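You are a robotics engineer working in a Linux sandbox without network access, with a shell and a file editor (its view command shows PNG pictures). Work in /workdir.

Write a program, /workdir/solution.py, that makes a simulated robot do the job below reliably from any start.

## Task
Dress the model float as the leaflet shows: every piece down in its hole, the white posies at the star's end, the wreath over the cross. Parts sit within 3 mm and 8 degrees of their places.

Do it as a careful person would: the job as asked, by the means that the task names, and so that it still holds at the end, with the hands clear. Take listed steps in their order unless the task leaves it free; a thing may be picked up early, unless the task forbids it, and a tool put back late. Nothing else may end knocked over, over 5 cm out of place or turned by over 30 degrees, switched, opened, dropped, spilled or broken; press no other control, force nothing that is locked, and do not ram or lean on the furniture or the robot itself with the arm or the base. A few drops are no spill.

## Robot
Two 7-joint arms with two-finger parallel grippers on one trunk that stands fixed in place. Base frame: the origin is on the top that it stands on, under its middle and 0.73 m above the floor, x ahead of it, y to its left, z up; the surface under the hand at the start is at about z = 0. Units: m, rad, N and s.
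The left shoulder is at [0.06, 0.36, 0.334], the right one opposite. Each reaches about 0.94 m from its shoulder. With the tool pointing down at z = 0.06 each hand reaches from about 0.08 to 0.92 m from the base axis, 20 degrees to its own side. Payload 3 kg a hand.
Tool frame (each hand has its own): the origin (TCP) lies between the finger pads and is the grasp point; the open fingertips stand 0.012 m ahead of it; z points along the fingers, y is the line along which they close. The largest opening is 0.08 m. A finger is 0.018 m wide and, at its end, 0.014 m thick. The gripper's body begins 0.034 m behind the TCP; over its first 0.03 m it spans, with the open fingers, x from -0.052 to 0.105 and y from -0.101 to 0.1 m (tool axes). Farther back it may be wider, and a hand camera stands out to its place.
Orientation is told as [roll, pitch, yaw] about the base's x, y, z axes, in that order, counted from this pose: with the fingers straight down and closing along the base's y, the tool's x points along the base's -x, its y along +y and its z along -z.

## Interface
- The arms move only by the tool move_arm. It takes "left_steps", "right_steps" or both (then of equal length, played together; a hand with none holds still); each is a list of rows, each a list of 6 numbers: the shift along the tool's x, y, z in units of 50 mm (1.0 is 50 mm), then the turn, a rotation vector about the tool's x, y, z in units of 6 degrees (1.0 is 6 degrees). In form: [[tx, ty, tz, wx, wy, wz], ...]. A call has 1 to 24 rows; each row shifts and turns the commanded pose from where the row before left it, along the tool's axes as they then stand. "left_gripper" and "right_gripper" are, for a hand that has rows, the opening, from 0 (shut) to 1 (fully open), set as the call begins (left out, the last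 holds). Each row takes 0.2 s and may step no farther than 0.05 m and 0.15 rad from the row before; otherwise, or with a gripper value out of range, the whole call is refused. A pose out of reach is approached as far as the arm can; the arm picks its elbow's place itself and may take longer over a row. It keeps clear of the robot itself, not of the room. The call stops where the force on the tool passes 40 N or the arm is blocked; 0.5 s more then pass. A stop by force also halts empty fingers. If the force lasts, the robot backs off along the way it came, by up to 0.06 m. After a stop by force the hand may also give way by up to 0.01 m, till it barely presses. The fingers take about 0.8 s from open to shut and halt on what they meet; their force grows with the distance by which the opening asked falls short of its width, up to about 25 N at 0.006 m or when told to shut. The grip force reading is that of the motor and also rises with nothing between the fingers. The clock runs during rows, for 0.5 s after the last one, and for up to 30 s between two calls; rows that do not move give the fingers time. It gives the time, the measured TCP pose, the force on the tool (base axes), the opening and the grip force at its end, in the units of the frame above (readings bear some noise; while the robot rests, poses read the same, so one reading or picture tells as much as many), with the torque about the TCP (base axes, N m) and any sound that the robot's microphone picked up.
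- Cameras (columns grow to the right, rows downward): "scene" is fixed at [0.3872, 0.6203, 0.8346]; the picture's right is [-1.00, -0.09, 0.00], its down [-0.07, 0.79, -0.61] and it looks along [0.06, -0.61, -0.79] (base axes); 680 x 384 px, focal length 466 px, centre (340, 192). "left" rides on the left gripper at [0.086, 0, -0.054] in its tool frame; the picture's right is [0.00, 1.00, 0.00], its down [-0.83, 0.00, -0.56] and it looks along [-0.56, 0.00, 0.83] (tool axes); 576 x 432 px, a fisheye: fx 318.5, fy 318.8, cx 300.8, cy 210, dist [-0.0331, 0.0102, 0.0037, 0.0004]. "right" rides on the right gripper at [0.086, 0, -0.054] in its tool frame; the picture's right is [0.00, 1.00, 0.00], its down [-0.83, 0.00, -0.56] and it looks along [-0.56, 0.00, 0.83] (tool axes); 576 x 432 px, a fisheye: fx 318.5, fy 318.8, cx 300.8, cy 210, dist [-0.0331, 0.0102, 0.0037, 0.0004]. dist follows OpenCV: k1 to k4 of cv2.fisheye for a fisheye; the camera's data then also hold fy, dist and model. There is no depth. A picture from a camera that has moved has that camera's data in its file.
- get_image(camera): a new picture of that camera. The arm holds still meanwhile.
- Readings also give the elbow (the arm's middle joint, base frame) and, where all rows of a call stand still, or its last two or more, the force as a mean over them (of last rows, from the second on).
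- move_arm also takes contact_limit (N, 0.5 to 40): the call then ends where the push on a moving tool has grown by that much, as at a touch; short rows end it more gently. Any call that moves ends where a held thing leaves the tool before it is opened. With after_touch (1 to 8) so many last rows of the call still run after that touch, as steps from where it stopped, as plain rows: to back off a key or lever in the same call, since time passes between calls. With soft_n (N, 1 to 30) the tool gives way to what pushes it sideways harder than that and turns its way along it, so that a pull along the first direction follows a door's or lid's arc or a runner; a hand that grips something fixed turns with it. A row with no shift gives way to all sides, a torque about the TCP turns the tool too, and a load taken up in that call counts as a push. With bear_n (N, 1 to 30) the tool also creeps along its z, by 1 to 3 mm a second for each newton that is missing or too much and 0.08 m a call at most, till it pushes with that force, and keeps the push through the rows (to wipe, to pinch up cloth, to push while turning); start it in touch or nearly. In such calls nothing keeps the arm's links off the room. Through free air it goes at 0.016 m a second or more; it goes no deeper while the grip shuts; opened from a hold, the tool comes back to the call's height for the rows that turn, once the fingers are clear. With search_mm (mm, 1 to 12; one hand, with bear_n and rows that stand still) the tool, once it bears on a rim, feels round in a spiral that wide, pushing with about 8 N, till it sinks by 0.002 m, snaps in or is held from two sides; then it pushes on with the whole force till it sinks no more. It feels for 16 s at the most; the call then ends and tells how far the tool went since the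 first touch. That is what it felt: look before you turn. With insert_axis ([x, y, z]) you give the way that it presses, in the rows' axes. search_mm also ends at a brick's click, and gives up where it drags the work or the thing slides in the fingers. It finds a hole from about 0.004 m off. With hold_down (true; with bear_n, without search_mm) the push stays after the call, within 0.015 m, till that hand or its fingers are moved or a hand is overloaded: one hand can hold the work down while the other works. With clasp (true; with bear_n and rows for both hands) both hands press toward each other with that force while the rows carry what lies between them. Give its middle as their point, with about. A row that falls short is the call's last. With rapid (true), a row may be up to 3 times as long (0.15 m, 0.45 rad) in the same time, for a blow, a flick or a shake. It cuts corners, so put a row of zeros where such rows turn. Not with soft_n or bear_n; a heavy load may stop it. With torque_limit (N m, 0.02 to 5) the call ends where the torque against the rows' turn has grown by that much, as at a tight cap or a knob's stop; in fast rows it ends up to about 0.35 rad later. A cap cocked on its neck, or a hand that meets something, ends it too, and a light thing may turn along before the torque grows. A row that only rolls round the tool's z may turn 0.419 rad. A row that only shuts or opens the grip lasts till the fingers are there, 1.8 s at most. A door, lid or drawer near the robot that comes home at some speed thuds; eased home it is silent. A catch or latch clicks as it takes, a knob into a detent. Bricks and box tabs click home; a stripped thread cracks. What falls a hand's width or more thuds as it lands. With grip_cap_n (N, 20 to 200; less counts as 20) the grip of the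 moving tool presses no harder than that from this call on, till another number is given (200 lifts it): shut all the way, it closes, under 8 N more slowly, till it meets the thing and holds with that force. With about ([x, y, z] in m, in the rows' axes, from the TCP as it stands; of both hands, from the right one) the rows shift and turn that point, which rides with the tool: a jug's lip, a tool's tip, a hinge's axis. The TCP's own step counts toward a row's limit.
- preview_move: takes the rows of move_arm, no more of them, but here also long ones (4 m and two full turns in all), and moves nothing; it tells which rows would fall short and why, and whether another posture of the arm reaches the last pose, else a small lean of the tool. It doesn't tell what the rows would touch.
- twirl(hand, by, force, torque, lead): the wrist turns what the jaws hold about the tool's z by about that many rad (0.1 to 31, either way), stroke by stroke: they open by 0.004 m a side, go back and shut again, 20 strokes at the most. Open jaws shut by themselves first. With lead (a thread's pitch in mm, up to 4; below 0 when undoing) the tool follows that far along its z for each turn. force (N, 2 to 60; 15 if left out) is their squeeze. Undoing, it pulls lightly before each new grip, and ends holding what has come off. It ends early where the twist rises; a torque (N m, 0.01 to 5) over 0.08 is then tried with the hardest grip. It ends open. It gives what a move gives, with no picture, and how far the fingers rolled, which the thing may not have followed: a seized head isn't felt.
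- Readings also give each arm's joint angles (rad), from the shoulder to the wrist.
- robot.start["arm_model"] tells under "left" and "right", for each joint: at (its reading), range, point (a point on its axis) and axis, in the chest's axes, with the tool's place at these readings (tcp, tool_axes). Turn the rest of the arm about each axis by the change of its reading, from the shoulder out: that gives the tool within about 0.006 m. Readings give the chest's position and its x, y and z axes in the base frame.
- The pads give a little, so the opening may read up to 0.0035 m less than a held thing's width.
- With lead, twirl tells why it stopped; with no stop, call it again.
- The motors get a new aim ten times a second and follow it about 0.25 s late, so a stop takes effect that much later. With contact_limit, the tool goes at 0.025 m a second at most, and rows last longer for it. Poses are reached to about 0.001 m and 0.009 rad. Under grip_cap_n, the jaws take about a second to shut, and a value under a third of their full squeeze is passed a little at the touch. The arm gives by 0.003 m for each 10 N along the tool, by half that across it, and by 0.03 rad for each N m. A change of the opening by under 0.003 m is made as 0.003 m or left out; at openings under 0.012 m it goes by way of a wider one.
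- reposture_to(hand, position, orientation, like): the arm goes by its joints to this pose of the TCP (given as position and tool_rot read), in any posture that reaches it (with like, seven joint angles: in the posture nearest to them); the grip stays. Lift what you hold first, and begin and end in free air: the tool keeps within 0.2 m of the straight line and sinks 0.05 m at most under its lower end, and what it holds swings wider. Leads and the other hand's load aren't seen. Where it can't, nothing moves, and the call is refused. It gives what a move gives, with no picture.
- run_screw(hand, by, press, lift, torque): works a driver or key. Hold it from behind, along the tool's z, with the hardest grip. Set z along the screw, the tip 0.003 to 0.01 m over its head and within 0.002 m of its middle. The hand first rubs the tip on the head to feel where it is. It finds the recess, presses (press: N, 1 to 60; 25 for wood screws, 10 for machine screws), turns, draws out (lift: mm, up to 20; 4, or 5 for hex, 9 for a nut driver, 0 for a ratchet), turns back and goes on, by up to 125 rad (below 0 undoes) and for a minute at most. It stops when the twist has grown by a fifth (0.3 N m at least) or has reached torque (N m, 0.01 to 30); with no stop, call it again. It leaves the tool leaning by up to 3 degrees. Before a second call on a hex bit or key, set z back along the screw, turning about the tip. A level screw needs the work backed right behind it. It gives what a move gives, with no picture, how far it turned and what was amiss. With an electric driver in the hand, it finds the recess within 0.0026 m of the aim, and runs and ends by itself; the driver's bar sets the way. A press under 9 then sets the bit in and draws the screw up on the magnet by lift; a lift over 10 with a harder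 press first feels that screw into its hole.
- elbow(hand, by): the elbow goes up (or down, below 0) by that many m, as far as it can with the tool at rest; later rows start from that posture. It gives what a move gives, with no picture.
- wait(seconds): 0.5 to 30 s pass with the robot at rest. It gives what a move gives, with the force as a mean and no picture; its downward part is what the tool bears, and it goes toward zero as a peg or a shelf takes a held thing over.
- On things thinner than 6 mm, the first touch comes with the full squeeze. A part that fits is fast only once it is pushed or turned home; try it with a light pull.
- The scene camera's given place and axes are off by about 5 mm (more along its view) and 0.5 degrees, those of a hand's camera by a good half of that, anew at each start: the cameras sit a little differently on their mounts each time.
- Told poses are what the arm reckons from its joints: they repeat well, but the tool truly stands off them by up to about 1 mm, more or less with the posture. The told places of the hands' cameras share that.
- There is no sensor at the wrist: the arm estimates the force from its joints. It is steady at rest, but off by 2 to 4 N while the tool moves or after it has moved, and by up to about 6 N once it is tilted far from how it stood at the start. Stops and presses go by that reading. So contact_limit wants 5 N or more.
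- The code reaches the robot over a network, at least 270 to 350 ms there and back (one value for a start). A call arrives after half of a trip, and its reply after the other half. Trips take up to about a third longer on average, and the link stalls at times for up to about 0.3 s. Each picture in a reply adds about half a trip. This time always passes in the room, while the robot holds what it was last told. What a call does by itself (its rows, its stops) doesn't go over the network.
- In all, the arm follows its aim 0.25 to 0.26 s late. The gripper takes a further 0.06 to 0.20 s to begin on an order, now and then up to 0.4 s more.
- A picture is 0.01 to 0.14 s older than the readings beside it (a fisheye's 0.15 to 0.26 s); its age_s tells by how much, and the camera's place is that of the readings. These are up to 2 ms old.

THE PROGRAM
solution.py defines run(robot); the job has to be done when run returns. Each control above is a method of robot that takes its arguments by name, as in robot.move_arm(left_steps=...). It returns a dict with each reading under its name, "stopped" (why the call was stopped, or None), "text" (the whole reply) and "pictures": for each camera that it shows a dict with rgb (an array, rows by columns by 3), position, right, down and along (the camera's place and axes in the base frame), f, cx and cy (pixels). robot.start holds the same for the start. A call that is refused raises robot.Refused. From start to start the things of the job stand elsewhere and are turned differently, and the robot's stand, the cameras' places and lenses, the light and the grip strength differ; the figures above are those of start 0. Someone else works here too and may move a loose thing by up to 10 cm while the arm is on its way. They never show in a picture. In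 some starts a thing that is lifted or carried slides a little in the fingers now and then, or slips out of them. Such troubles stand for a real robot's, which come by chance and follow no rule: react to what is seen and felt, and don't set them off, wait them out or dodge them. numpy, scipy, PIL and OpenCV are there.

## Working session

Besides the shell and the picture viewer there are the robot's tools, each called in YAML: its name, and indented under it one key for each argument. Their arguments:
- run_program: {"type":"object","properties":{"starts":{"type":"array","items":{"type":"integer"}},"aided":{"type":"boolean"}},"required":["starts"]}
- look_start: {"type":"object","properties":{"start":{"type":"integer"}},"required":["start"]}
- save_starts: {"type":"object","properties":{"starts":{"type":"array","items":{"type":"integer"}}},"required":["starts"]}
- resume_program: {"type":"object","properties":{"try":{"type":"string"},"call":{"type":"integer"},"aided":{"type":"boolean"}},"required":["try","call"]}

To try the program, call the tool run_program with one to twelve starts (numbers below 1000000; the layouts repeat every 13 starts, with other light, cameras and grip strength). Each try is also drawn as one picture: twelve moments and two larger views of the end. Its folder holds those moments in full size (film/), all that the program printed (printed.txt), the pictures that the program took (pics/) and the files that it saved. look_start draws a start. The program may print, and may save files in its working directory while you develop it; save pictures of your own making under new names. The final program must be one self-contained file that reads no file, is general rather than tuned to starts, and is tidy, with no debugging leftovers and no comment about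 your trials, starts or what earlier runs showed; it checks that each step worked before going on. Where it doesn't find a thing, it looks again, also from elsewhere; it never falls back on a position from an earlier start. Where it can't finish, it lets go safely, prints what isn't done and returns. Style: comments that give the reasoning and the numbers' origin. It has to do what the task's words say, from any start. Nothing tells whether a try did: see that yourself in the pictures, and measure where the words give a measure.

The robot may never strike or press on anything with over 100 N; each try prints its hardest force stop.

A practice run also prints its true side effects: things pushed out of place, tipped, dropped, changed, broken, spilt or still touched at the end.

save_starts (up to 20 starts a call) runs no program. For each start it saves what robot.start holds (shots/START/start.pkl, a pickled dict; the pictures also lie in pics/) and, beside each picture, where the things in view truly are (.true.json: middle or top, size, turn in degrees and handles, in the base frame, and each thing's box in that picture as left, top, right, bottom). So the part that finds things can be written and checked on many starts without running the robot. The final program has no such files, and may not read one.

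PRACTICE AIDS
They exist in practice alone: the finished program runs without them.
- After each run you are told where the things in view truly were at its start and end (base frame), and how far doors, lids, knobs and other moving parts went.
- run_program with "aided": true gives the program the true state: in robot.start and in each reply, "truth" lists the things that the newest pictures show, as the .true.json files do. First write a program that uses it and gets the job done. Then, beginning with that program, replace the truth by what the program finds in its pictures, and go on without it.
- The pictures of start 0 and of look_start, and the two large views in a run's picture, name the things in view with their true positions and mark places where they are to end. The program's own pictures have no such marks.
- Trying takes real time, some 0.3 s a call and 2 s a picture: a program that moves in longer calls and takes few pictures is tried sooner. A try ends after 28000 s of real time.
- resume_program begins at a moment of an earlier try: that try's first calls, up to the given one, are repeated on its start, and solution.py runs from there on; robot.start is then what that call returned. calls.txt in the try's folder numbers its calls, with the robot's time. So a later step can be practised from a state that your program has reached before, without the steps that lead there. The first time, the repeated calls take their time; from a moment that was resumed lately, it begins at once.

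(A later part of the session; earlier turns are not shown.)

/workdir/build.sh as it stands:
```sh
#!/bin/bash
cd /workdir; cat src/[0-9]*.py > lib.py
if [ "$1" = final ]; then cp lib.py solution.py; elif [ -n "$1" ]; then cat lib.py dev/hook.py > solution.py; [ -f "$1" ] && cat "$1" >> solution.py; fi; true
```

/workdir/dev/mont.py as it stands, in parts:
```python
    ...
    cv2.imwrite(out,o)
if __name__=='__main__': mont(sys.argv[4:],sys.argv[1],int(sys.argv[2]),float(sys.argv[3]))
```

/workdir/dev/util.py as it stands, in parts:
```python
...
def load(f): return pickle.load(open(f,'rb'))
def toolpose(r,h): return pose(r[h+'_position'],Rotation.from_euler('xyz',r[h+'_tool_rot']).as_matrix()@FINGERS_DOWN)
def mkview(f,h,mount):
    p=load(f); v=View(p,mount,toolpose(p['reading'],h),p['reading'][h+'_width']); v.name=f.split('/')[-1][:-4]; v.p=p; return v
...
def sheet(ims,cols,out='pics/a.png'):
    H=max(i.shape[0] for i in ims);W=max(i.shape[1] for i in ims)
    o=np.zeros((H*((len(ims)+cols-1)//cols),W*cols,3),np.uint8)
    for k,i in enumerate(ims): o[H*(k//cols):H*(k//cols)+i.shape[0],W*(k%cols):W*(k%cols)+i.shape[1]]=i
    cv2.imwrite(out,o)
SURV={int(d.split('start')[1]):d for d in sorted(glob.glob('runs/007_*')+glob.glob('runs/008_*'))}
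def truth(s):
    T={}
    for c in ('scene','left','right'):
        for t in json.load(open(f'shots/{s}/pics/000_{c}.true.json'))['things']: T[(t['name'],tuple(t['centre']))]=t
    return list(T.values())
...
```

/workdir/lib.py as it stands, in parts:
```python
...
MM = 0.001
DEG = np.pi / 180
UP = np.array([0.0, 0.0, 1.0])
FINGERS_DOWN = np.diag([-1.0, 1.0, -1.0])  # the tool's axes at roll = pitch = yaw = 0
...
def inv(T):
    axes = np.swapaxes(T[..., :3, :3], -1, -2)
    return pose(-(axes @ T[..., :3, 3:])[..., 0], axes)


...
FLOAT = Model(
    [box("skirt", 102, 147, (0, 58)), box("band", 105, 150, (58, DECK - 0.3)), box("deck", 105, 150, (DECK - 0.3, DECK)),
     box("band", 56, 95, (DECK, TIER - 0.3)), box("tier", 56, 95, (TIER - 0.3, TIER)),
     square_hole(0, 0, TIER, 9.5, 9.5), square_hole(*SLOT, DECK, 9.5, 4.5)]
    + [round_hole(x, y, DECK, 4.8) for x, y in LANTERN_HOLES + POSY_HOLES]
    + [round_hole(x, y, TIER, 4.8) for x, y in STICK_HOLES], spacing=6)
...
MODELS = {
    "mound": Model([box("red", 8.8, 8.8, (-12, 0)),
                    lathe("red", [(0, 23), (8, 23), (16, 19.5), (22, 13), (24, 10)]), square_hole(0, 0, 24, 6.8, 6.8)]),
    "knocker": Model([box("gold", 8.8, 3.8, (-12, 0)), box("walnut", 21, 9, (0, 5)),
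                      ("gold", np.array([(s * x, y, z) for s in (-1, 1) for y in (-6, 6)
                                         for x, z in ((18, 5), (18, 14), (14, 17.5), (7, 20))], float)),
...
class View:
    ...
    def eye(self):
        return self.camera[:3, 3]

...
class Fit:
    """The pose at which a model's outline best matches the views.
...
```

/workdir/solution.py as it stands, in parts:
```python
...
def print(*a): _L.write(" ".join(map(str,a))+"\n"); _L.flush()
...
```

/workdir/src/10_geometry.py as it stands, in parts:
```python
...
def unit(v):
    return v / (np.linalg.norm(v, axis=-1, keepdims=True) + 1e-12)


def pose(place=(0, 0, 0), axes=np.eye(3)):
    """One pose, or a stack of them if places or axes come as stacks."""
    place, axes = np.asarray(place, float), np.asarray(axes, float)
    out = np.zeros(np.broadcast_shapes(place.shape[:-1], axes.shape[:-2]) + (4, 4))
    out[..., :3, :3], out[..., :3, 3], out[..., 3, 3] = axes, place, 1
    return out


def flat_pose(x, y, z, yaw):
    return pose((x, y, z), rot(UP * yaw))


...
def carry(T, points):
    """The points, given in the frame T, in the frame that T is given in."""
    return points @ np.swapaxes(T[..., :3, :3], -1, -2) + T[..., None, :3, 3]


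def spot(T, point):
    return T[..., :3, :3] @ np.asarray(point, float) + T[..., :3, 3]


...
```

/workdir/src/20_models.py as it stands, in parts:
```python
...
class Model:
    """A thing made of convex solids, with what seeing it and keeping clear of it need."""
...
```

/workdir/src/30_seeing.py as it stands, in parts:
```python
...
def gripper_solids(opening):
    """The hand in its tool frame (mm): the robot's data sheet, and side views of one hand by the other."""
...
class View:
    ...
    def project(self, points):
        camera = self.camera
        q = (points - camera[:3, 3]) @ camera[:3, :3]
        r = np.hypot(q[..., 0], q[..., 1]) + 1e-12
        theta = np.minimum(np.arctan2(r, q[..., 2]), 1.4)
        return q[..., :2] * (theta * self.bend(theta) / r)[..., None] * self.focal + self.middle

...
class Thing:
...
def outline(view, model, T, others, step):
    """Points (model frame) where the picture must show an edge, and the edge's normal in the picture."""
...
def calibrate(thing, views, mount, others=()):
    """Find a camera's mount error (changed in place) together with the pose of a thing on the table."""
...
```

View /workdir/start0/pics/000_scene.png

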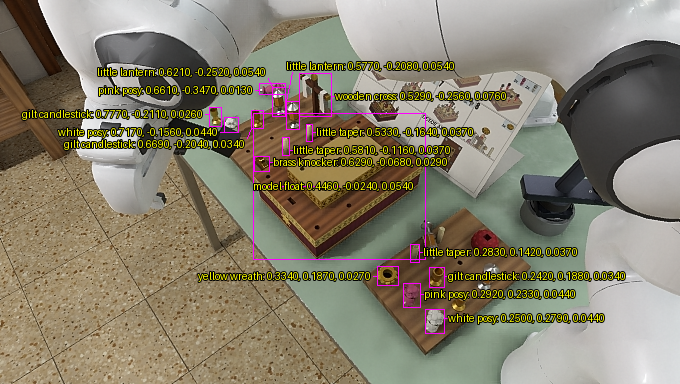

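```bash
cd /workdir && ls runs runs/006_start9 runs/004_start9 runs/008_start4 && python3 -c "
from dev.util import *
for t in truth(9): print(t)
p=load('runs/006_start9/cross_s0.pkl'); print(p.keys()); print(p['truth']); print(p['reading'].keys())
"; nproc; free -m
```

```text
runs:
002_start1
003_start9
004_start9
006_start9
007_start0
007_start1
007_start2
007_start3
008_start10
008_start11
008_start12
008_start22
008_start4
008_start5
008_start6
008_start7
008_start8

runs/004_start9:
calls.txt
film
film.png
fl0.pkl
fl1.pkl
fl2.pkl
fl3.pkl
fl4.pkl
fl5.pkl
fl6.pkl
h0.pkl
h1.pkl
h2.pkl
h3.pkl
h4.pkl
lb0.pkl
lb1.pkl
lb2.pkl
pics
printed.txt
rb0.pkl
rb1.pkl
rb2.pkl
solution.py

runs/006_start9:
calls.txt
cross_above.pkl
cross_g.pkl
cross_in.pkl
cross_own.pkl
cross_post.pkl
cross_pre.pkl
cross_s0.pkl
cross_s1.pkl
film
film.png
knocker_above.pkl
knocker_g.pkl
knocker_in.pkl
knocker_own.pkl
knocker_post.pkl
knocker_pre.pkl
knocker_s0.pkl
knocker_s1.pkl
lantern_above.pkl
lantern_g.pkl
lantern_in.pkl
lantern_own.pkl
lantern_post.pkl
lantern_pre.pkl
lantern_s0.pkl
lantern_s1.pkl
mound_above.pkl
mound_g.pkl
mound_in.pkl
mound_own.pkl
mound_post.pkl
mound_pre.pkl
mound_s0.pkl
mound_s1.pkl
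pics
posy_above.pkl
posy_g.pkl
posy_in.pkl
posy_own.pkl
posy_post.pkl
posy_pre.pkl
posy_s0.pkl
posy_s1.pkl
printed.txt
sc.pkl
solution.py
stick_above.pkl
stick_g.pkl
stick_in.pkl
stick_own.pkl
stick_post.pkl
stick_pre.pkl
stick_s0.pkl
stick_s1.pkl
taper_above.pkl
taper_g.pkl
taper_in.pkl
taper_own.pkl
taper_post.pkl
taper_pre.pkl
taper_s0.pkl
taper_s1.pkl
wreath_above.pkl
wreath_g.pkl
wreath_in.pkl
wreath_own.pkl
wreath_post.pkl
wreath_pre.pkl
wreath_s0.pkl
wreath_s1.pkl

runs/008_start4:
calls.txt
film
film.png
l0.pkl
l1.pkl
l2.pkl
l3.pkl
l4.pkl
l5.pkl
l6.pkl
l7.pkl
log.txt
pics
printed.txt
r0.pkl
r1.pkl
r2.pkl
r3.pkl
r4.pkl
r5.pkl
r6.pkl
r7.pkl
sc.pkl
solution.py
{'name': 'model float', 'centre': [0.417, -0.004, 0.054], 'size': [0.21, 0.3, 0.108], 'yaw': -28.0, 'tilt': 0, 'foot_top_z': [0.0, 0.108], 'box': [346, -144, 638, 126]}
{'name': 'white posy', 'centre': [0.717, -0.156, 0.044], 'size': [0.03, 0.03, 0.072], 'yaw': 135.0, 'tilt': 0, 'foot_top_z': [0.008, 0.08], 'box': [368, 148, 393, 178]}
{'name': 'pink posy', 'centre': [0.673, -0.112, 0.044], 'size': [0.03, 0.03, 0.072], 'yaw': 135.0, 'tilt': 0, 'foot_top_z': [0.008, 0.08], 'box': [399, 121, 428, 150]}
{'name': 'brass knocker', 'centre': [0.629, -0.068, 0.029], 'size': [0.042, 0.018, 0.041], 'yaw': 135.0, 'tilt': 0, 'foot_top_z': [0.008, 0.049], 'box': [424, 87, 456, 118]}
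{'name': 'gilt candlestick', 'centre': [0.654, -0.305, 0.026], 'size': [0.024, 0.024, 0.052], 'yaw': -41.0, 'tilt': 0, 'foot_top_z': [0.0, 0.052], 'box': [264, 102, 282, 126]}
{'name': 'gilt candlestick', 'centre': [0.73, -0.252, 0.011], 'size': [0.024, 0.024, 0.052], 'yaw': 48.0, 'tilt': 93, 'foot_top_z': [-0.007, 0.029], 'box': [294, 147, 325, 175]}
{'name': 'little taper', 'centre': [0.581, -0.116, 0.037], 'size': [0.012, 0.012, 0.061], 'yaw': 135.0, 'tilt': 0, 'foot_top_z': [0.006, 0.067], 'box': [407, 61, 428, 78]}
{'name': 'little lantern', 'centre': [0.621, -0.252, 0.054], 'size': [0.026, 0.026, 0.091], 'yaw': 135.0, 'tilt': 0, 'foot_top_z': [0.008, 0.099], 'box': [301, 80, 327, 111]}
{'name': 'little lantern', 'centre': [0.577, -0.208, 0.054], 'size': [0.026, 0.026, 0.091], 'yaw': 135.0, 'tilt': 0, 'foot_top_z': [0.008, 0.099], 'box': [337, 50, 368, 78]}
{'name': 'little taper', 'centre': [0.533, -0.164, 0.037], 'size': [0.012, 0.012, 0.061], 'yaw': 135.0, 'tilt': 0, 'foot_top_z': [0.006, 0.067], 'box': [375, 24, 395, 36]}
{'name': 'wooden cross', 'centre': [0.529, -0.256, 0.076], 'size': [0.108, 0.014, 0.14], 'yaw': 135.0, 'tilt': 0, 'foot_top_z': [0.006, 0.146], 'box': [270, -16, 361, 63]}
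{'name': 'yellow wreath', 'centre': [0.356, 0.205, 0.027], 'size': [0.04, 0.04, 0.014], 'yaw': 135.0, 'tilt': 0, 'foot_top_z': [0.02, 0.034], 'box': [581, -38, 606, -5]}
{'name': 'pink posy', 'centre': [0.313, 0.249, 0.044], 'size': [0.03, 0.03, 0.072], 'yaw': 135.0, 'tilt': 0, 'foot_top_z': [0.008, 0.08]}
{'name': 'white posy', 'centre': [0.269, 0.293, 0.044], 'size': [0.03, 0.03, 0.072], 'yaw': 135.0, 'tilt': 0, 'foot_top_z': [0.008, 0.08]}
{'name': 'little taper', 'centre': [0.308, 0.157, 0.037], 'size': [0.012, 0.012, 0.061], 'yaw': 135.0, 'tilt': 0, 'foot_top_z': [0.006, 0.067], 'box': [556, -77, 597, -37]}
{'name': 'gilt candlestick', 'centre': [0.264, 0.201, 0.034], 'size': [0.024, 0.024, 0.052], 'yaw': 135.0, 'tilt': 0, 'foot_top_z': [0.008, 0.06]}
dict_keys(['position', 'right', 'down', 'along', 'f', 'cx', 'cy', 'fy', 'dist', 'model', 'age_s', 'rgb', 'reading', 'truth'])
[{'name': 'model float', 'centre': [0.417, -0.004, 0.054], 'size': [0.21, 0.3, 0.108], 'yaw': -28.0, 'tilt': 0, 'foot_top_z': [0.0, 0.108]}, {'name': 'white posy', 'centre': [0.468, -0.084, 0.104], 'size': [0.03, 0.03, 0.072], 'yaw': 152.0, 'tilt': 0, 'foot_top_z': [0.068, 0.14]}, {'name': 'pink posy', 'centre': [0.673, -0.112, 0.044], 'size': [0.03, 0.03, 0.072], 'yaw': 135.0, 'tilt': 0, 'foot_top_z': [0.008, 0.08]}, {'name': 'brass knocker', 'centre': [0.357, -0.116, 0.089], 'size': [0.042, 0.018, 0.041], 'yaw': 152.0, 'tilt': 0, 'foot_top_z': [0.068, 0.109]}, {'name': 'gilt candlestick', 'centre': [0.413, -0.084, 0.122], 'size': [0.024, 0.024, 0.052], 'yaw': -95.0, 'tilt': 0, 'foot_top_z': [0.096, 0.148]}, {'name': 'gilt candlestick', 'centre': [0.73, -0.252, 0.011], 'size': [0.024, 0.024, 0.052], 'yaw': 48.0, 'tilt': 93, 'foot_top_z': [-0.007, 0.029]}, {'name': 'little taper', 'centre': [0.413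, -0.084, 0.166], 'size': [0.012, 0.012, 0.061], 'yaw': 62.0, 'tilt': 0, 'foot_top_z': [0.135, 0.196]}, {'name': 'little lantern', 'centre': [0.55, 0.069, 0.114], 'size': [0.026, 0.026, 0.091], 'yaw': 62.0, 'tilt': 0, 'foot_top_z': [0.068, 0.159]}, {'name': 'little lantern', 'centre': [0.577, -0.208, 0.054], 'size': [0.026, 0.026, 0.091], 'yaw': 135.0, 'tilt': 0, 'foot_top_z': [0.008, 0.099]}, {'name': 'little taper', 'centre': [0.533, -0.164, 0.037], 'size': [0.012, 0.012, 0.061], 'yaw': 135.0, 'tilt': 0, 'foot_top_z': [0.006, 0.067]}, {'name': 'wooden cross', 'centre': [0.502, 0.0, 0.315], 'size': [0.108, 0.014, 0.14], 'yaw': -180.0, 'tilt': 0, 'foot_top_z': [0.245, 0.385]}, {'name': 'yellow wreath', 'centre': [0.356, 0.204, 0.027], 'size': [0.04, 0.04, 0.014], 'yaw': 135.0, 'tilt': 0, 'foot_top_z': [0.02, 0.034]}, {'name': 'pink posy', 'centre': [0.312, 0.248, 0.044], 'size': [0.03, 0.03, 0.072], 'yaw': 135.0, 'tilt': 0, 'foot_top_z': [0.008, 0.08]}, {'name': 'white posy', 'centre': [0.268, 0.292, 0.044], 'size': [0.03, 0.03, 0.072], 'yaw': 135.0, 'tilt': 0, 'foot_top_z': [0.008, 0.08]}, {'name': 'little taper', 'centre': [0.308, 0.156, 0.037], 'size': [0.012, 0.012, 0.061], 'yaw': 135.0, 'tilt': 0, 'foot_top_z': [0.006, 0.067]}, {'name': 'gilt candlestick', 'centre': [0.264, 0.2, 0.034], 'size': [0.024, 0.024, 0.052], 'yaw': 135.0, 'tilt': 0, 'foot_top_z': [0.008, 0.06]}]
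dict_keys(['stopped', 'text', 't', 'left_position', 'left_tool_rot', 'left_force', 'left_ft_torque', 'left_width', 'left_gripper_force', 'left_joint angles', 'left_elbow', 'right_position', 'right_tool_rot', 'right_force', 'right_ft_torque', 'right_width', 'right_gripper_force', 'right_joint angles', 'right_elbow', "left joints allow a turn about the tool's z of", 'chest position', 'chest axes', 'stops so far', 'truth'])
2
               total        used        free      shared  buff/cache   available
Mem:            3984         308        3623          13         272        3676
Swap:              0           0           0
```

```bash
cd /workdir && cat runs/006_start9/solution.py | tail -50; cat runs/004_start9/solution.py | tail -30
```

```text
            print(h,'t',s.last['t'],'real %.1f'%(time.time()-t),'err',((pp-p)*1000).round(1),np.degrees(Rot.from_matrix(RR@R.T).as_rotvec()).round(2),s.last['stopped'],list(s.last.get('pictures',{})),s.last[h+'_joint angles'],s.last[h+'_force'],s.last[h+'_width'])
            if s.last['stopped']: break
        return s.last
    def pic(s,c,name):
        t=time.time(); r=s.r.get_image(camera=c); print('pic real %.1f'%(time.time()-t))
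        p=r['pictures'][c]; pickle.dump({**p,'reading':{k:v for k,v in s.last.items() if k!='pictures'},'truth':r.get('truth')},open(name+'.pkl','wb')); return r
def look(target,along,dist,up=(0,0,1)):
    a=np.array(along,float);a/=np.linalg.norm(a); d=np.array(up,float); d=d-a*(d@a); d/=np.linalg.norm(d)
    Rc=np.array([np.cross(d,a),d,a]).T
    R=Rot.from_matrix(Rc@CAM_R.T).as_matrix(); return np.array(target)-a*dist-R@CAM_P,R
def run(robot):
    b=B(robot)
    sg={'left':1,'right':-1}; oth={'left':'right','right':'left'}
    def grip(h,w,n=1,**kw):
        b.last=robot.move_arm(**{h+'_steps':[[0]*6]*n,h+'_gripper':w/0.08},**kw); print(' grip',w,b.last[h+'_width'],b.last[h+'_gripper_force'],b.last['t'],b.last[h+'_position'])
    def park(h): b.go(h,[0.45,0.42*sg[h],0.36],rpy2R([0,0,0]))
    def fine(h,p,R):
        b.go(h,p,R)
        for i in range(2): b.go(h,p,R)
    def do(h,name,xy,z,yaw,w,hole,dyaw,drop):
        print('=====',name)
        R=rpy2R([0,0,yaw]); p=np.array([*xy,z]); grip(h,w+0.02)
        b.go(h,[*xy,0.3],R); b.go(h,p+[0,0,0.05],R); b.pic(h,name+'_pre'); b.go(h,p,R,step=0.01); grip(h,0); b.pic(h,name+'_g')
        b.go(h,p+[0,0,0.02],R,step=0.005); b.go(h,[*xy,0.33],R)
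        S=np.array([0.5,0.0,0.36]); o=oth[h]
        b.go(h,S,rpy2R([0,0,0])); b.pic(h,name+'_own')
        d=0.19
        p,Ro=look(S+[0,0,-drop/2+0.05],[0,sg[h],0],d,(0,0,1)); b.go(o,p-[0,sg[h]*0.1,0],Ro); b.go(o,p,Ro); b.pic(o,name+'_s0')
        b.go(o,p-[0,sg[h]*0.1,0],Ro)
        b.go(h,S,rpy2R([0,0,1.5708*sg[o]])); b.go(o,p+[0,sg[h]*0.03,0],Ro); r=b.pic(o,name+'_s1'); b.go(o,p-[0,sg[h]*0.1,0],Ro); park(o)
        r=robot.get_image(camera='scene'); F=[t for t in r['truth'] if t['name']=='model float'][0]; print(F)
        a=np.radians(F['yaw']); q=Rz(a)@np.array(hole)+[*F['centre'][:2],0]
        R=rpy2R([0,0,a+dyaw]); t=q+[0,0,drop]
        b.go(h,[*t[:2],0.36],R); fine(h,t+[0,0,0.018],R); b.pic(h,name+'_above')
        r=b.go(h,t-[0,0,0.002],R,step=0.004,contact_limit=6); print(r['text'].split('\n')[0],'left',(b.pose(h)[0]-t)*1000)
        if b.pose(h)[0][2]-t[2]>0.004:
            b.last=robot.move_arm(**{h+'_steps':[[0]*6]*3},bear_n=8,search_mm=4); print(b.last['text']); print('after search',(b.pose(h)[0]-t)*1000)
        b.pic(h,name+'_in'); grip(h,w+0.012); b.go(h,b.pose(h)[0]+[0,0,0.06],R,step=0.01); r=b.pic(h,name+'_post'); print([(x['name'],x['centre'],x['yaw'],x['tilt']) for x in r['truth'] if x['centre'][2]>0.07],q)
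        b.go(h,[*t[:2],0.36],R); park(h)
    park('left'); park('right')
    d=np.radians(45)
    do('left','mound',(0.169,0.105),0.036,-d,0.05,(0,0,0.108),0,0.016)
    do('right','knocker',(0.629,-0.068),0.045,d-np.pi/2+np.pi/2*0,0.02,(0,-0.127,0.08),0,0.025)
    do('right','stick',(0.654,-0.305),0.047,d,0.02,(0.034,-0.072,0.108),0,0.035)
    do('right','posy',(0.717,-0.156),0.066,d,0.03,(0.083,-0.046,0.08),np.pi/2,0.046)
    do('right','lantern',(0.621,-0.252),0.07,d,0.026,(0.083,0.127,0.08),0,0.05)
    do('right','taper',(0.581,-0.116),0.058,d,0.012,(0.034,-0.072,0.148),0,0.038)
    do('right','cross',(0.529,-0.256),0.122,-d,0.014,(0,0,0.132),0,0.102)
    do('left','wreath',(0.356,0.205),0.034,-d,0.04,(0,0,0.24),0,0.014)
    b.pic('scene','sc')
    Rc=np.array([np.cross(d,a),d,a]).T
    R=Rot.from_matrix(Rc@CAM_R.T).as_matrix(); return np.array(target)-a*dist-R@CAM_P,R
def run(robot):
    b=B(robot)
    import os,sys; print(os.cpu_count(), os.getcwd(), sys.version)
    b.go('left',[0.4,0.5,0.4],rpy2R([0,0,0]))
    k=0
    def view(h,tgt,yaw,pitch,dist,name):
        al=np.array([np.sin(pitch)*np.cos(yaw),np.sin(pitch)*np.sin(yaw),-np.cos(pitch)])
        up=np.array([np.cos(yaw),np.sin(yaw),0.])*np.cos(pitch)+np.array([0,0,np.sin(pitch)])
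        p,R=look(tgt,al,dist,up); print(name,p.round(3))
        b.go(h,p,R); return b.pic(h,name)
    r=view('right',[0.62,-0.19,0.02],0,0.0,0.33,'rb0')
    r=view('right',[0.43,0.0,0.08],0,0.0,0.33,'fl0')
    F=[t for t in r['truth'] if t['name']=='model float'][0]; c=np.array(F['centre']); c[2]=0.09; print(F)
    for i,(yaw,pitch,d) in enumerate([(0,0,0.25),(-0.8,0,0.22),(0.8,0,0.22),(1.5,0.3,0.25),(-1.5,0.3,0.25),(0,0.59,0.3)]):
        view('right',c,yaw,pitch,d,'fl%d'%(i+1))
    view('right',[0.62,-0.19,0.02],0.8,0.2,0.27,'rb1')
    view('right',[0.62,-0.19,0.02],-0.8,0.2,0.27,'rb2')
    b.go('right',[0.6,-0.3,0.35],rpy2R([0,0,0]))
    view('left',[0.25,0.18,0.02],0,0,0.3,'lb0')
    view('left',[0.25,0.18,0.02],-0.8,0,0.22,'lb1')
    view('left',[0.25,0.18,0.02],-2.3,0.3,0.25,'lb2')
    # look at the right hand from the side and front
    b.go('left',[0.5,0.3,0.35],rpy2R([0,0,-1.57]))
    b.go('right',[0.55,-0.15,0.3],rpy2R([0,0,0]))
    view('left',[0.55,-0.15,0.35],-1.57,1.57,0.38,'h0')
    b.go('right',[0.55,-0.15,0.3],rpy2R([0,0,1.57])); b.pic('left','h1')
    b.go('right',[0.55,-0.15,0.3],rpy2R([0,0,-1.57])); b.pic('left','h2')
    b.go('right',[0.55,-0.15,0.3],rpy2R([0,0,-1.57]),grip=0.2); robot.wait(seconds=1); b.pic('left','h3'); b.pic('right','h4')
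```

```bash
cd /workdir && ./build.sh && cat > dev/t2.py <<'E'
from dev.util import *
F=truth(9)[0]
M={'right':np.eye(4),'left':np.eye(4)}
f=Thing('float',FLOAT,flat_pose(*F['centre'][:2],0,F['yaw']*DEG))
V=[mkview(x,'right',M['right']) for x in sorted(glob.glob('runs/004_start9/fl?.pkl'))]
print(calibrate(f,V,M['right'])*1e3, f.T[:3,3],yaw(f.T))
V=[mkview(x,'left',M['left']) for x in sorted(glob.glob('runs/004_start9/lb?.pkl'))+['runs/006_start9/%s.pkl'%n for n in ('mound_own','mound_above','mound_in','mound_post','mound_pre','wreath_own','wreath_above','wreath_post')]]
g=Thing('float',FLOAT,f.T.copy()); print(calibrate(g,V,M['left'])*1e3,g.T[:3,3],yaw(g.T))
pickle.dump((M,f.T),open('dev/m9.pkl','wb'))
def ortho(view,T,model,z0,z1,half,S=8):
    # picture of the plane through the axis, facing the camera
    e=spot(inv(T),view.eye); u=unit(np.cross([0,0,1],e))
    zz=np.arange(z1,z0,-1/S); xx=np.arange(-half,half,1/S)
    P=(xx[None,:,None]*u+zz[:,None,None]*UP)*MM
    px=view.project(carry(T,P.reshape(-1,3))).reshape(len(zz),len(xx),2).astype(np.float32)
    im=cv2.remap(view.rgb[:,:,::-1],px,None,cv2.INTER_CUBIC)
    pts,_=outline(view,model,T,[],1)
    n=np.cross(u,UP); t=(0-e@n)/((pts-e)@n); Q=(e+(pts-e)*t[:,None])/MM
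    for q in Q: cv2.circle(im,(int((q@u+half)*S),int((z1-q[2])*S)),1,(255,0,0),-1)
    for z in range(int(z0)//10*10+10,int(z1),10):
        y=int((z1-z)*S); cv2.line(im,(0,y),(12,y),(0,255,255),1); cv2.putText(im,str(z),(12,y+4),0,.4,(0,255,255),1)
    for x in range(-half//5*5,half,5): X=int((x+half)*S); cv2.line(im,(X,0),(X,10 if x%10 else 20),(0,255,255),1)
    return im
if __name__=='__main__':
  ims=[]
  for name,kind,drop in (('knocker','knocker',25),('stick','candlestick',35),('posy','white posy',46),('lantern','lantern',50),('taper','taper',38)):
    for s in ('s0','s1'):
        v=mkview(f'runs/006_start9/{name}_{s}.pkl','left',M['left']); tool=toolpose(v.p['reading'],'right')
        T=tool@pose((0,0,drop*MM),FINGERS_DOWN)
        if name=='knocker': T=T@flat_pose(0,0,0,0)
        hand=Thing('h',Model(gripper_solids(v.p['reading']['right_width'])),tool)
        r=Fit(MODELS[kind],T,[v],[.003,.003,.003,.05,.05,.01],others=[hand])
        print(name,s,r.moved[:3]*1e3,r.support)
        ims.append(ortho(v,r.T,MODELS[kind],-18,82,24,7))
  sheet(ims,5)
E
python3 -m dev.t2
```

```text
[0.16 0.13 0.05 0.45 0.58 2.46 0.03 0.03 2.49] [ 0.42 -0.01  0.  ] -28.372289148509683
[0.1  0.05 0.04 0.17 0.27 0.26 0.06 0.05 0.32] [ 0.42 -0.01  0.  ] -28.435008687888402
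knocker s0 [ 0.36  0.03 -0.23] 0.5941252534089456
knocker s1 [-0.74 -1.83 -0.57] 0.692488261913023
stick s0 [-1.07  2.55 -0.81] 0.40683990445415974
stick s1 [ 1.53 -3.15 -0.49] 0.38631447806633396
posy s0 [-1.58  1.66  1.09] 0.9046602550937618
posy s1 [-0.87 -1.17  0.26] 0.679151151647875
lantern s0 [-0.48 -0.68  0.01] 0.5985880520102366
lantern s1 [-0.24  1.24  2.  ] 0.5723047661627894
taper s0 [-0.7   2.03  0.85] 0.9213434477338435
taper s1 [-0.73  0.85  0.44] 0.8545537811304633
```

View /workdir/pics/a.png

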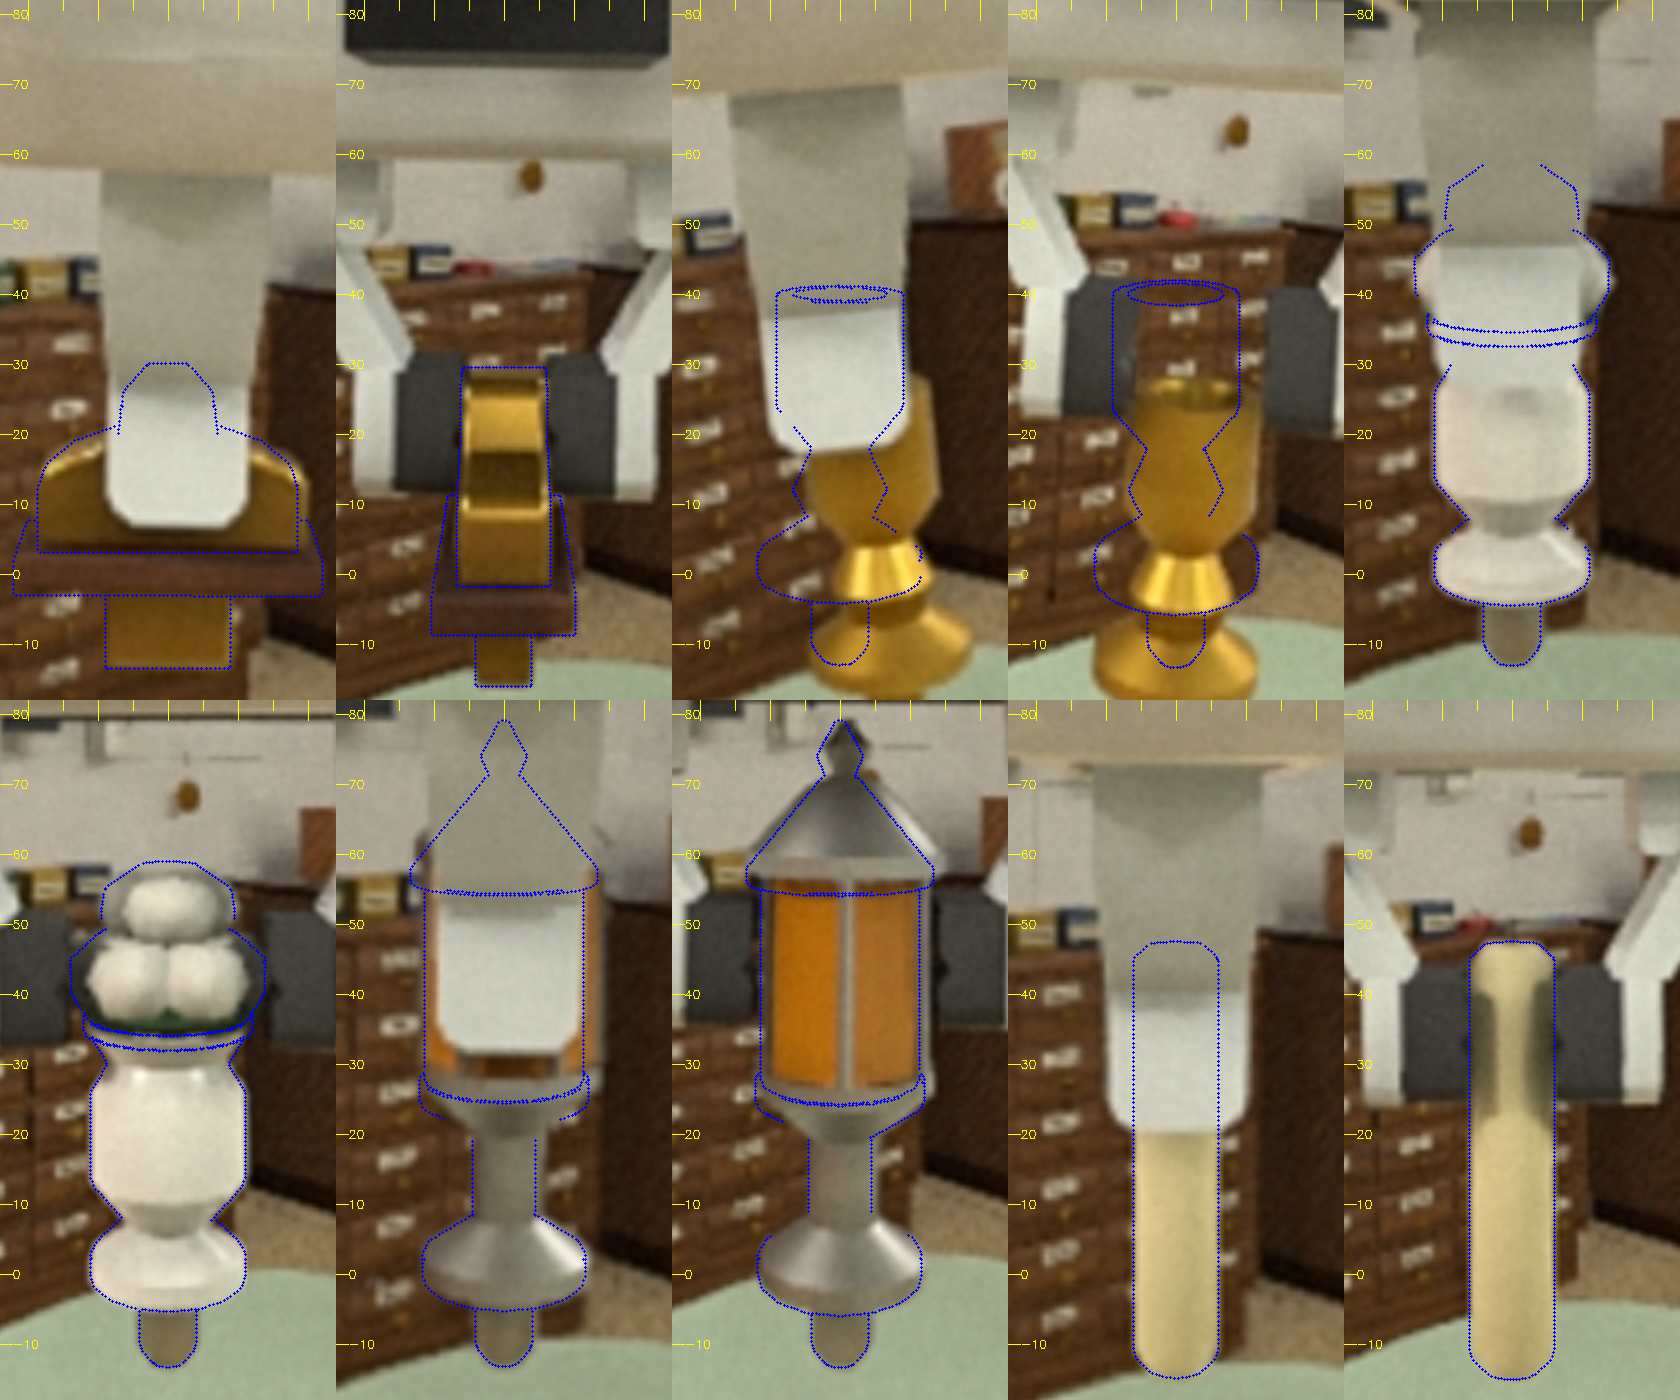

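```bash
cd /workdir && sed -n '/^def ortho/,/return im/p' dev/t2.py >> dev/util.py && cat > dev/t3.py <<'E'
from dev.util import *
M,FT=load('dev/m9.pkl')
def held(name,h,kind,T,slack=[.003,.003,.003,.05,.05,.05]):
    o='left' if h=='right' else 'right'; V=[]
    for s,c in (('s0',o),('s1',o),('own',h)):
        v=mkview(f'runs/006_start9/{name}_{s}.pkl',c,M[c]); tool=toolpose(v.p['reading'],h)
        v.told=inv(tool)@v.told; v.tool=inv(tool)@v.tool; V.append(v)
    hand=Thing('h',Model(gripper_solids(v.p['reading'][h+'_width'])),np.eye(4))
    r=Fit(MODELS[kind],T,V[:2],slack,others=[hand]); print(name,r.moved[:3]*1e3,r.moved[3:]/DEG,r.support)
    return V,r.T
if __name__=='__main__':
  ims=[]
  V,T=held('stick','right','candlestick',pose((-0.004,0,.046),FINGERS_DOWN))
  ims+=[ortho(v,T,MODELS['candlestick'],-18,62,24,8) for v in V]
  V,T=held('wreath','left','wreath',pose((0,0,.014),FINGERS_DOWN))
  ims+=[ortho(v,T,MODELS['wreath'],-25,35,26,8) for v in V]
  a=np.hstack([cv2.copyMakeBorder(i,0,640-i.shape[0],0,0,0) for i in ims[:3]]); b=np.hstack(ims[3:])
  sheet([a,b],1)
  V,T=held('cross','right','cross',pose((0,0,.102),FINGERS_DOWN))
  sheet([ortho(v,T,MODELS['cross'],-22,132,60,6) for v in V[:2]],2,'pics/b.png')
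E
python3 -m dev.t3
```

```text
stick [ 1.64  0.13 -0.09] [1.87 2.78 0.37] 0.5106945380331624
wreath [-1.33  0.83  0.32] [-0.87 -0.92 -0.47] 0.630939928553307
cross [ 0.31  0.96 -1.68] [-0.02 -0.41  0.68] 0.523013157716896
```

View /workdir/pics/a.png

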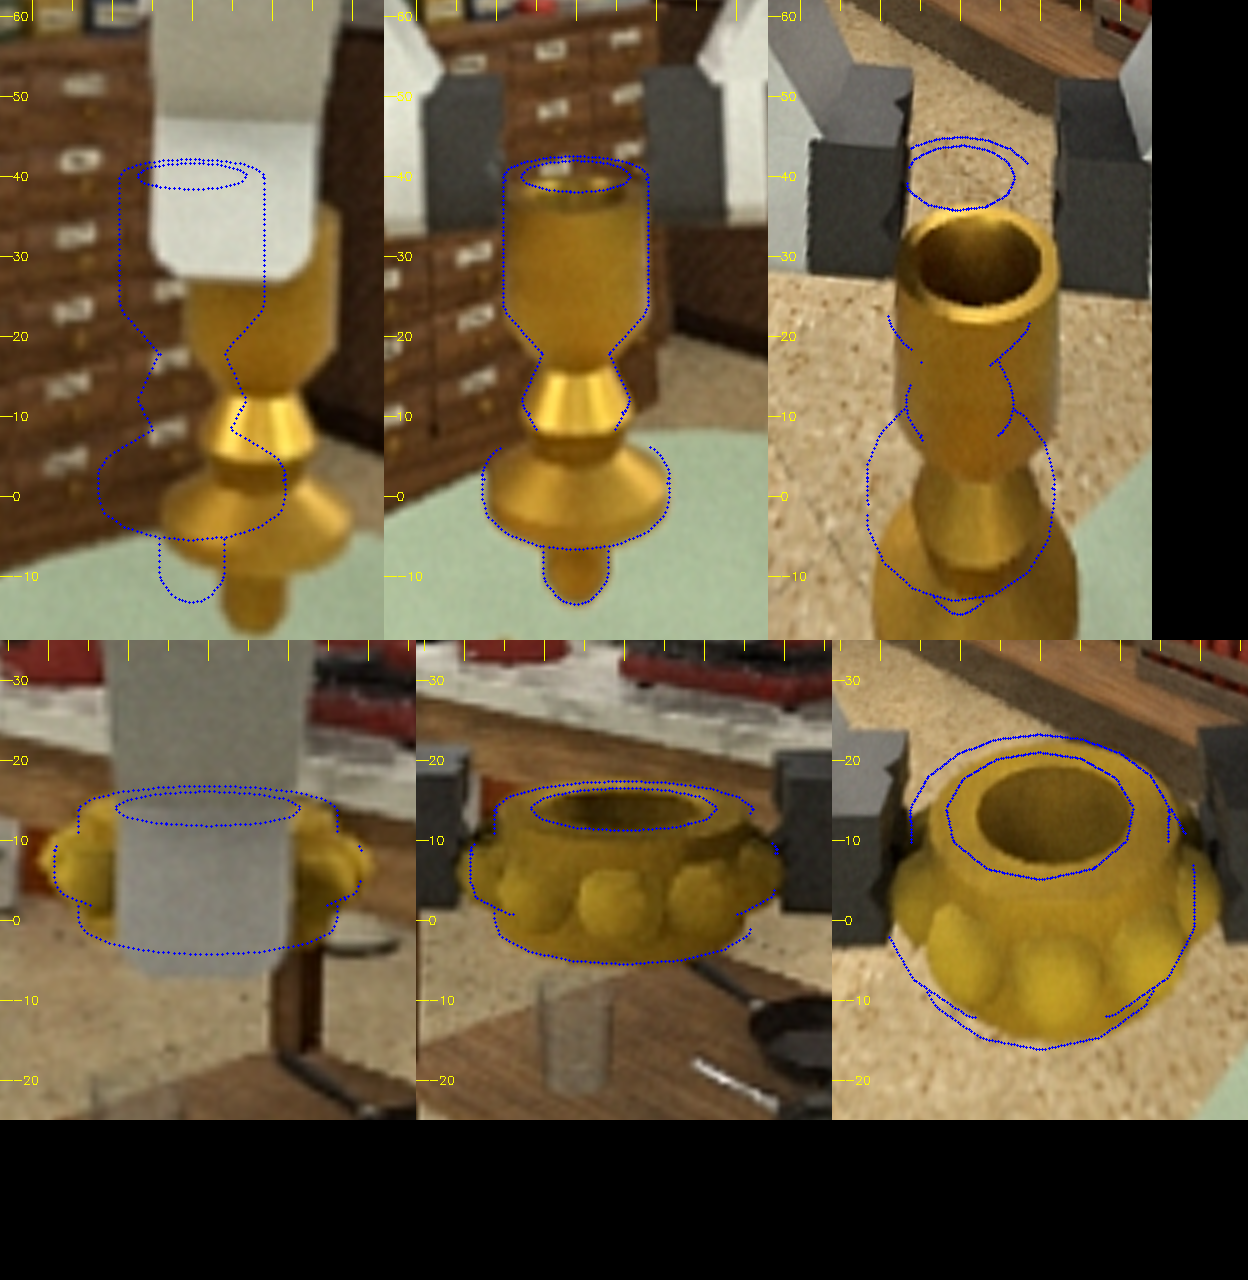

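View /workdir/pics/b.png

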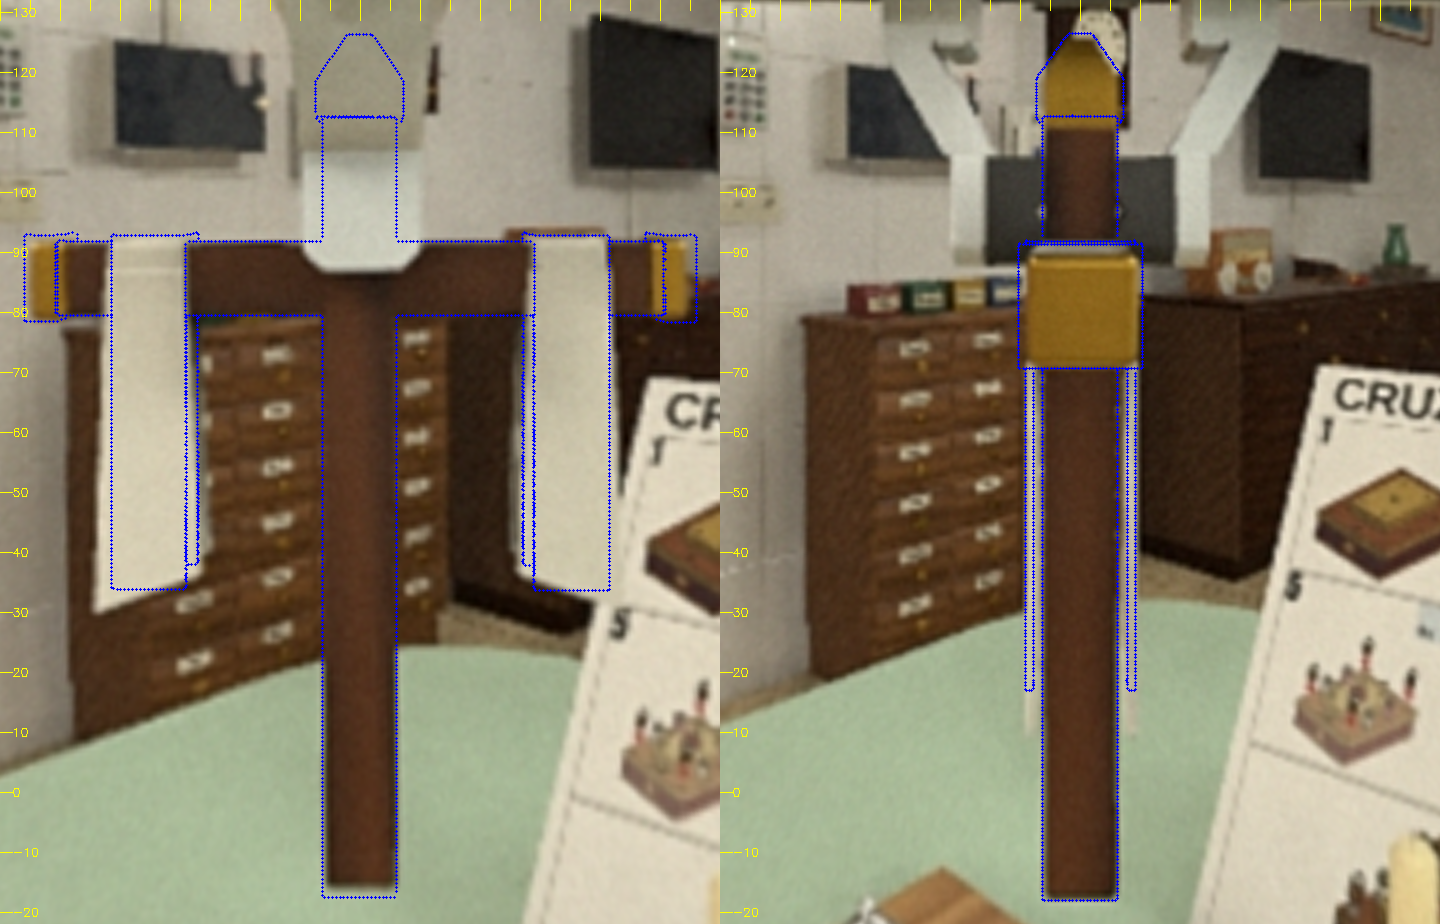

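```bash
cd /workdir
cat > dev/cal.py <<'E'
from dev.util import *
out={}
for s,d in SURV.items():
    F=truth(s)[0]; o={}
    for h in ('right','left'):
        m=np.eye(4); V=[mkview(f,h,m) for f in sorted(glob.glob(f'{d}/{h[0]}?.pkl'))]
        f=Thing('float',FLOAT,flat_pose(*F['centre'][:2],0,F['yaw']*DEG)); calibrate(f,V,m); o[h]=(m,f.T)
    out[s]=o
pickle.dump(out,open('dev/cal.pkl','wb'))
E
python3 -m dev.cal; cat >> dev/util.py <<'E'
def surv(s,hands=('right','left')):
    C=load('dev/cal.pkl')[s]
    return [mkview(f,h,C[h][0]) for h in hands for f in sorted(glob.glob(f'{SURV[s]}/{h[0]}?.pkl'))],C[hands[0]][1]
def orthophoto(v,z,x0,x1,y0,y1,S):
    xs=np.arange(x1,x0,-1e-3/S); ys=np.arange(y1,y0,-1e-3/S)
    P=np.stack([*np.meshgrid(xs,ys,indexing='ij'),np.full((len(xs),len(ys)),z)],-1)
    return cv2.remap(v.rgb[:,:,::-1],v.project(P).astype(np.float32),None,cv2.INTER_CUBIC)
E
python3 -c "
from dev.util import *
V,F=surv(7,('left',))
sheet([cv2.resize(v.rgb[:,:,::-1],None,fx=1.4,fy=1.4) for v in (V[3],V[4],V[6],V[7])],2)
print(SURV.keys())
"
```

```text
dict_keys([0, 1, 2, 3, 10, 11, 12, 22, 4, 5, 6, 7, 8])
```

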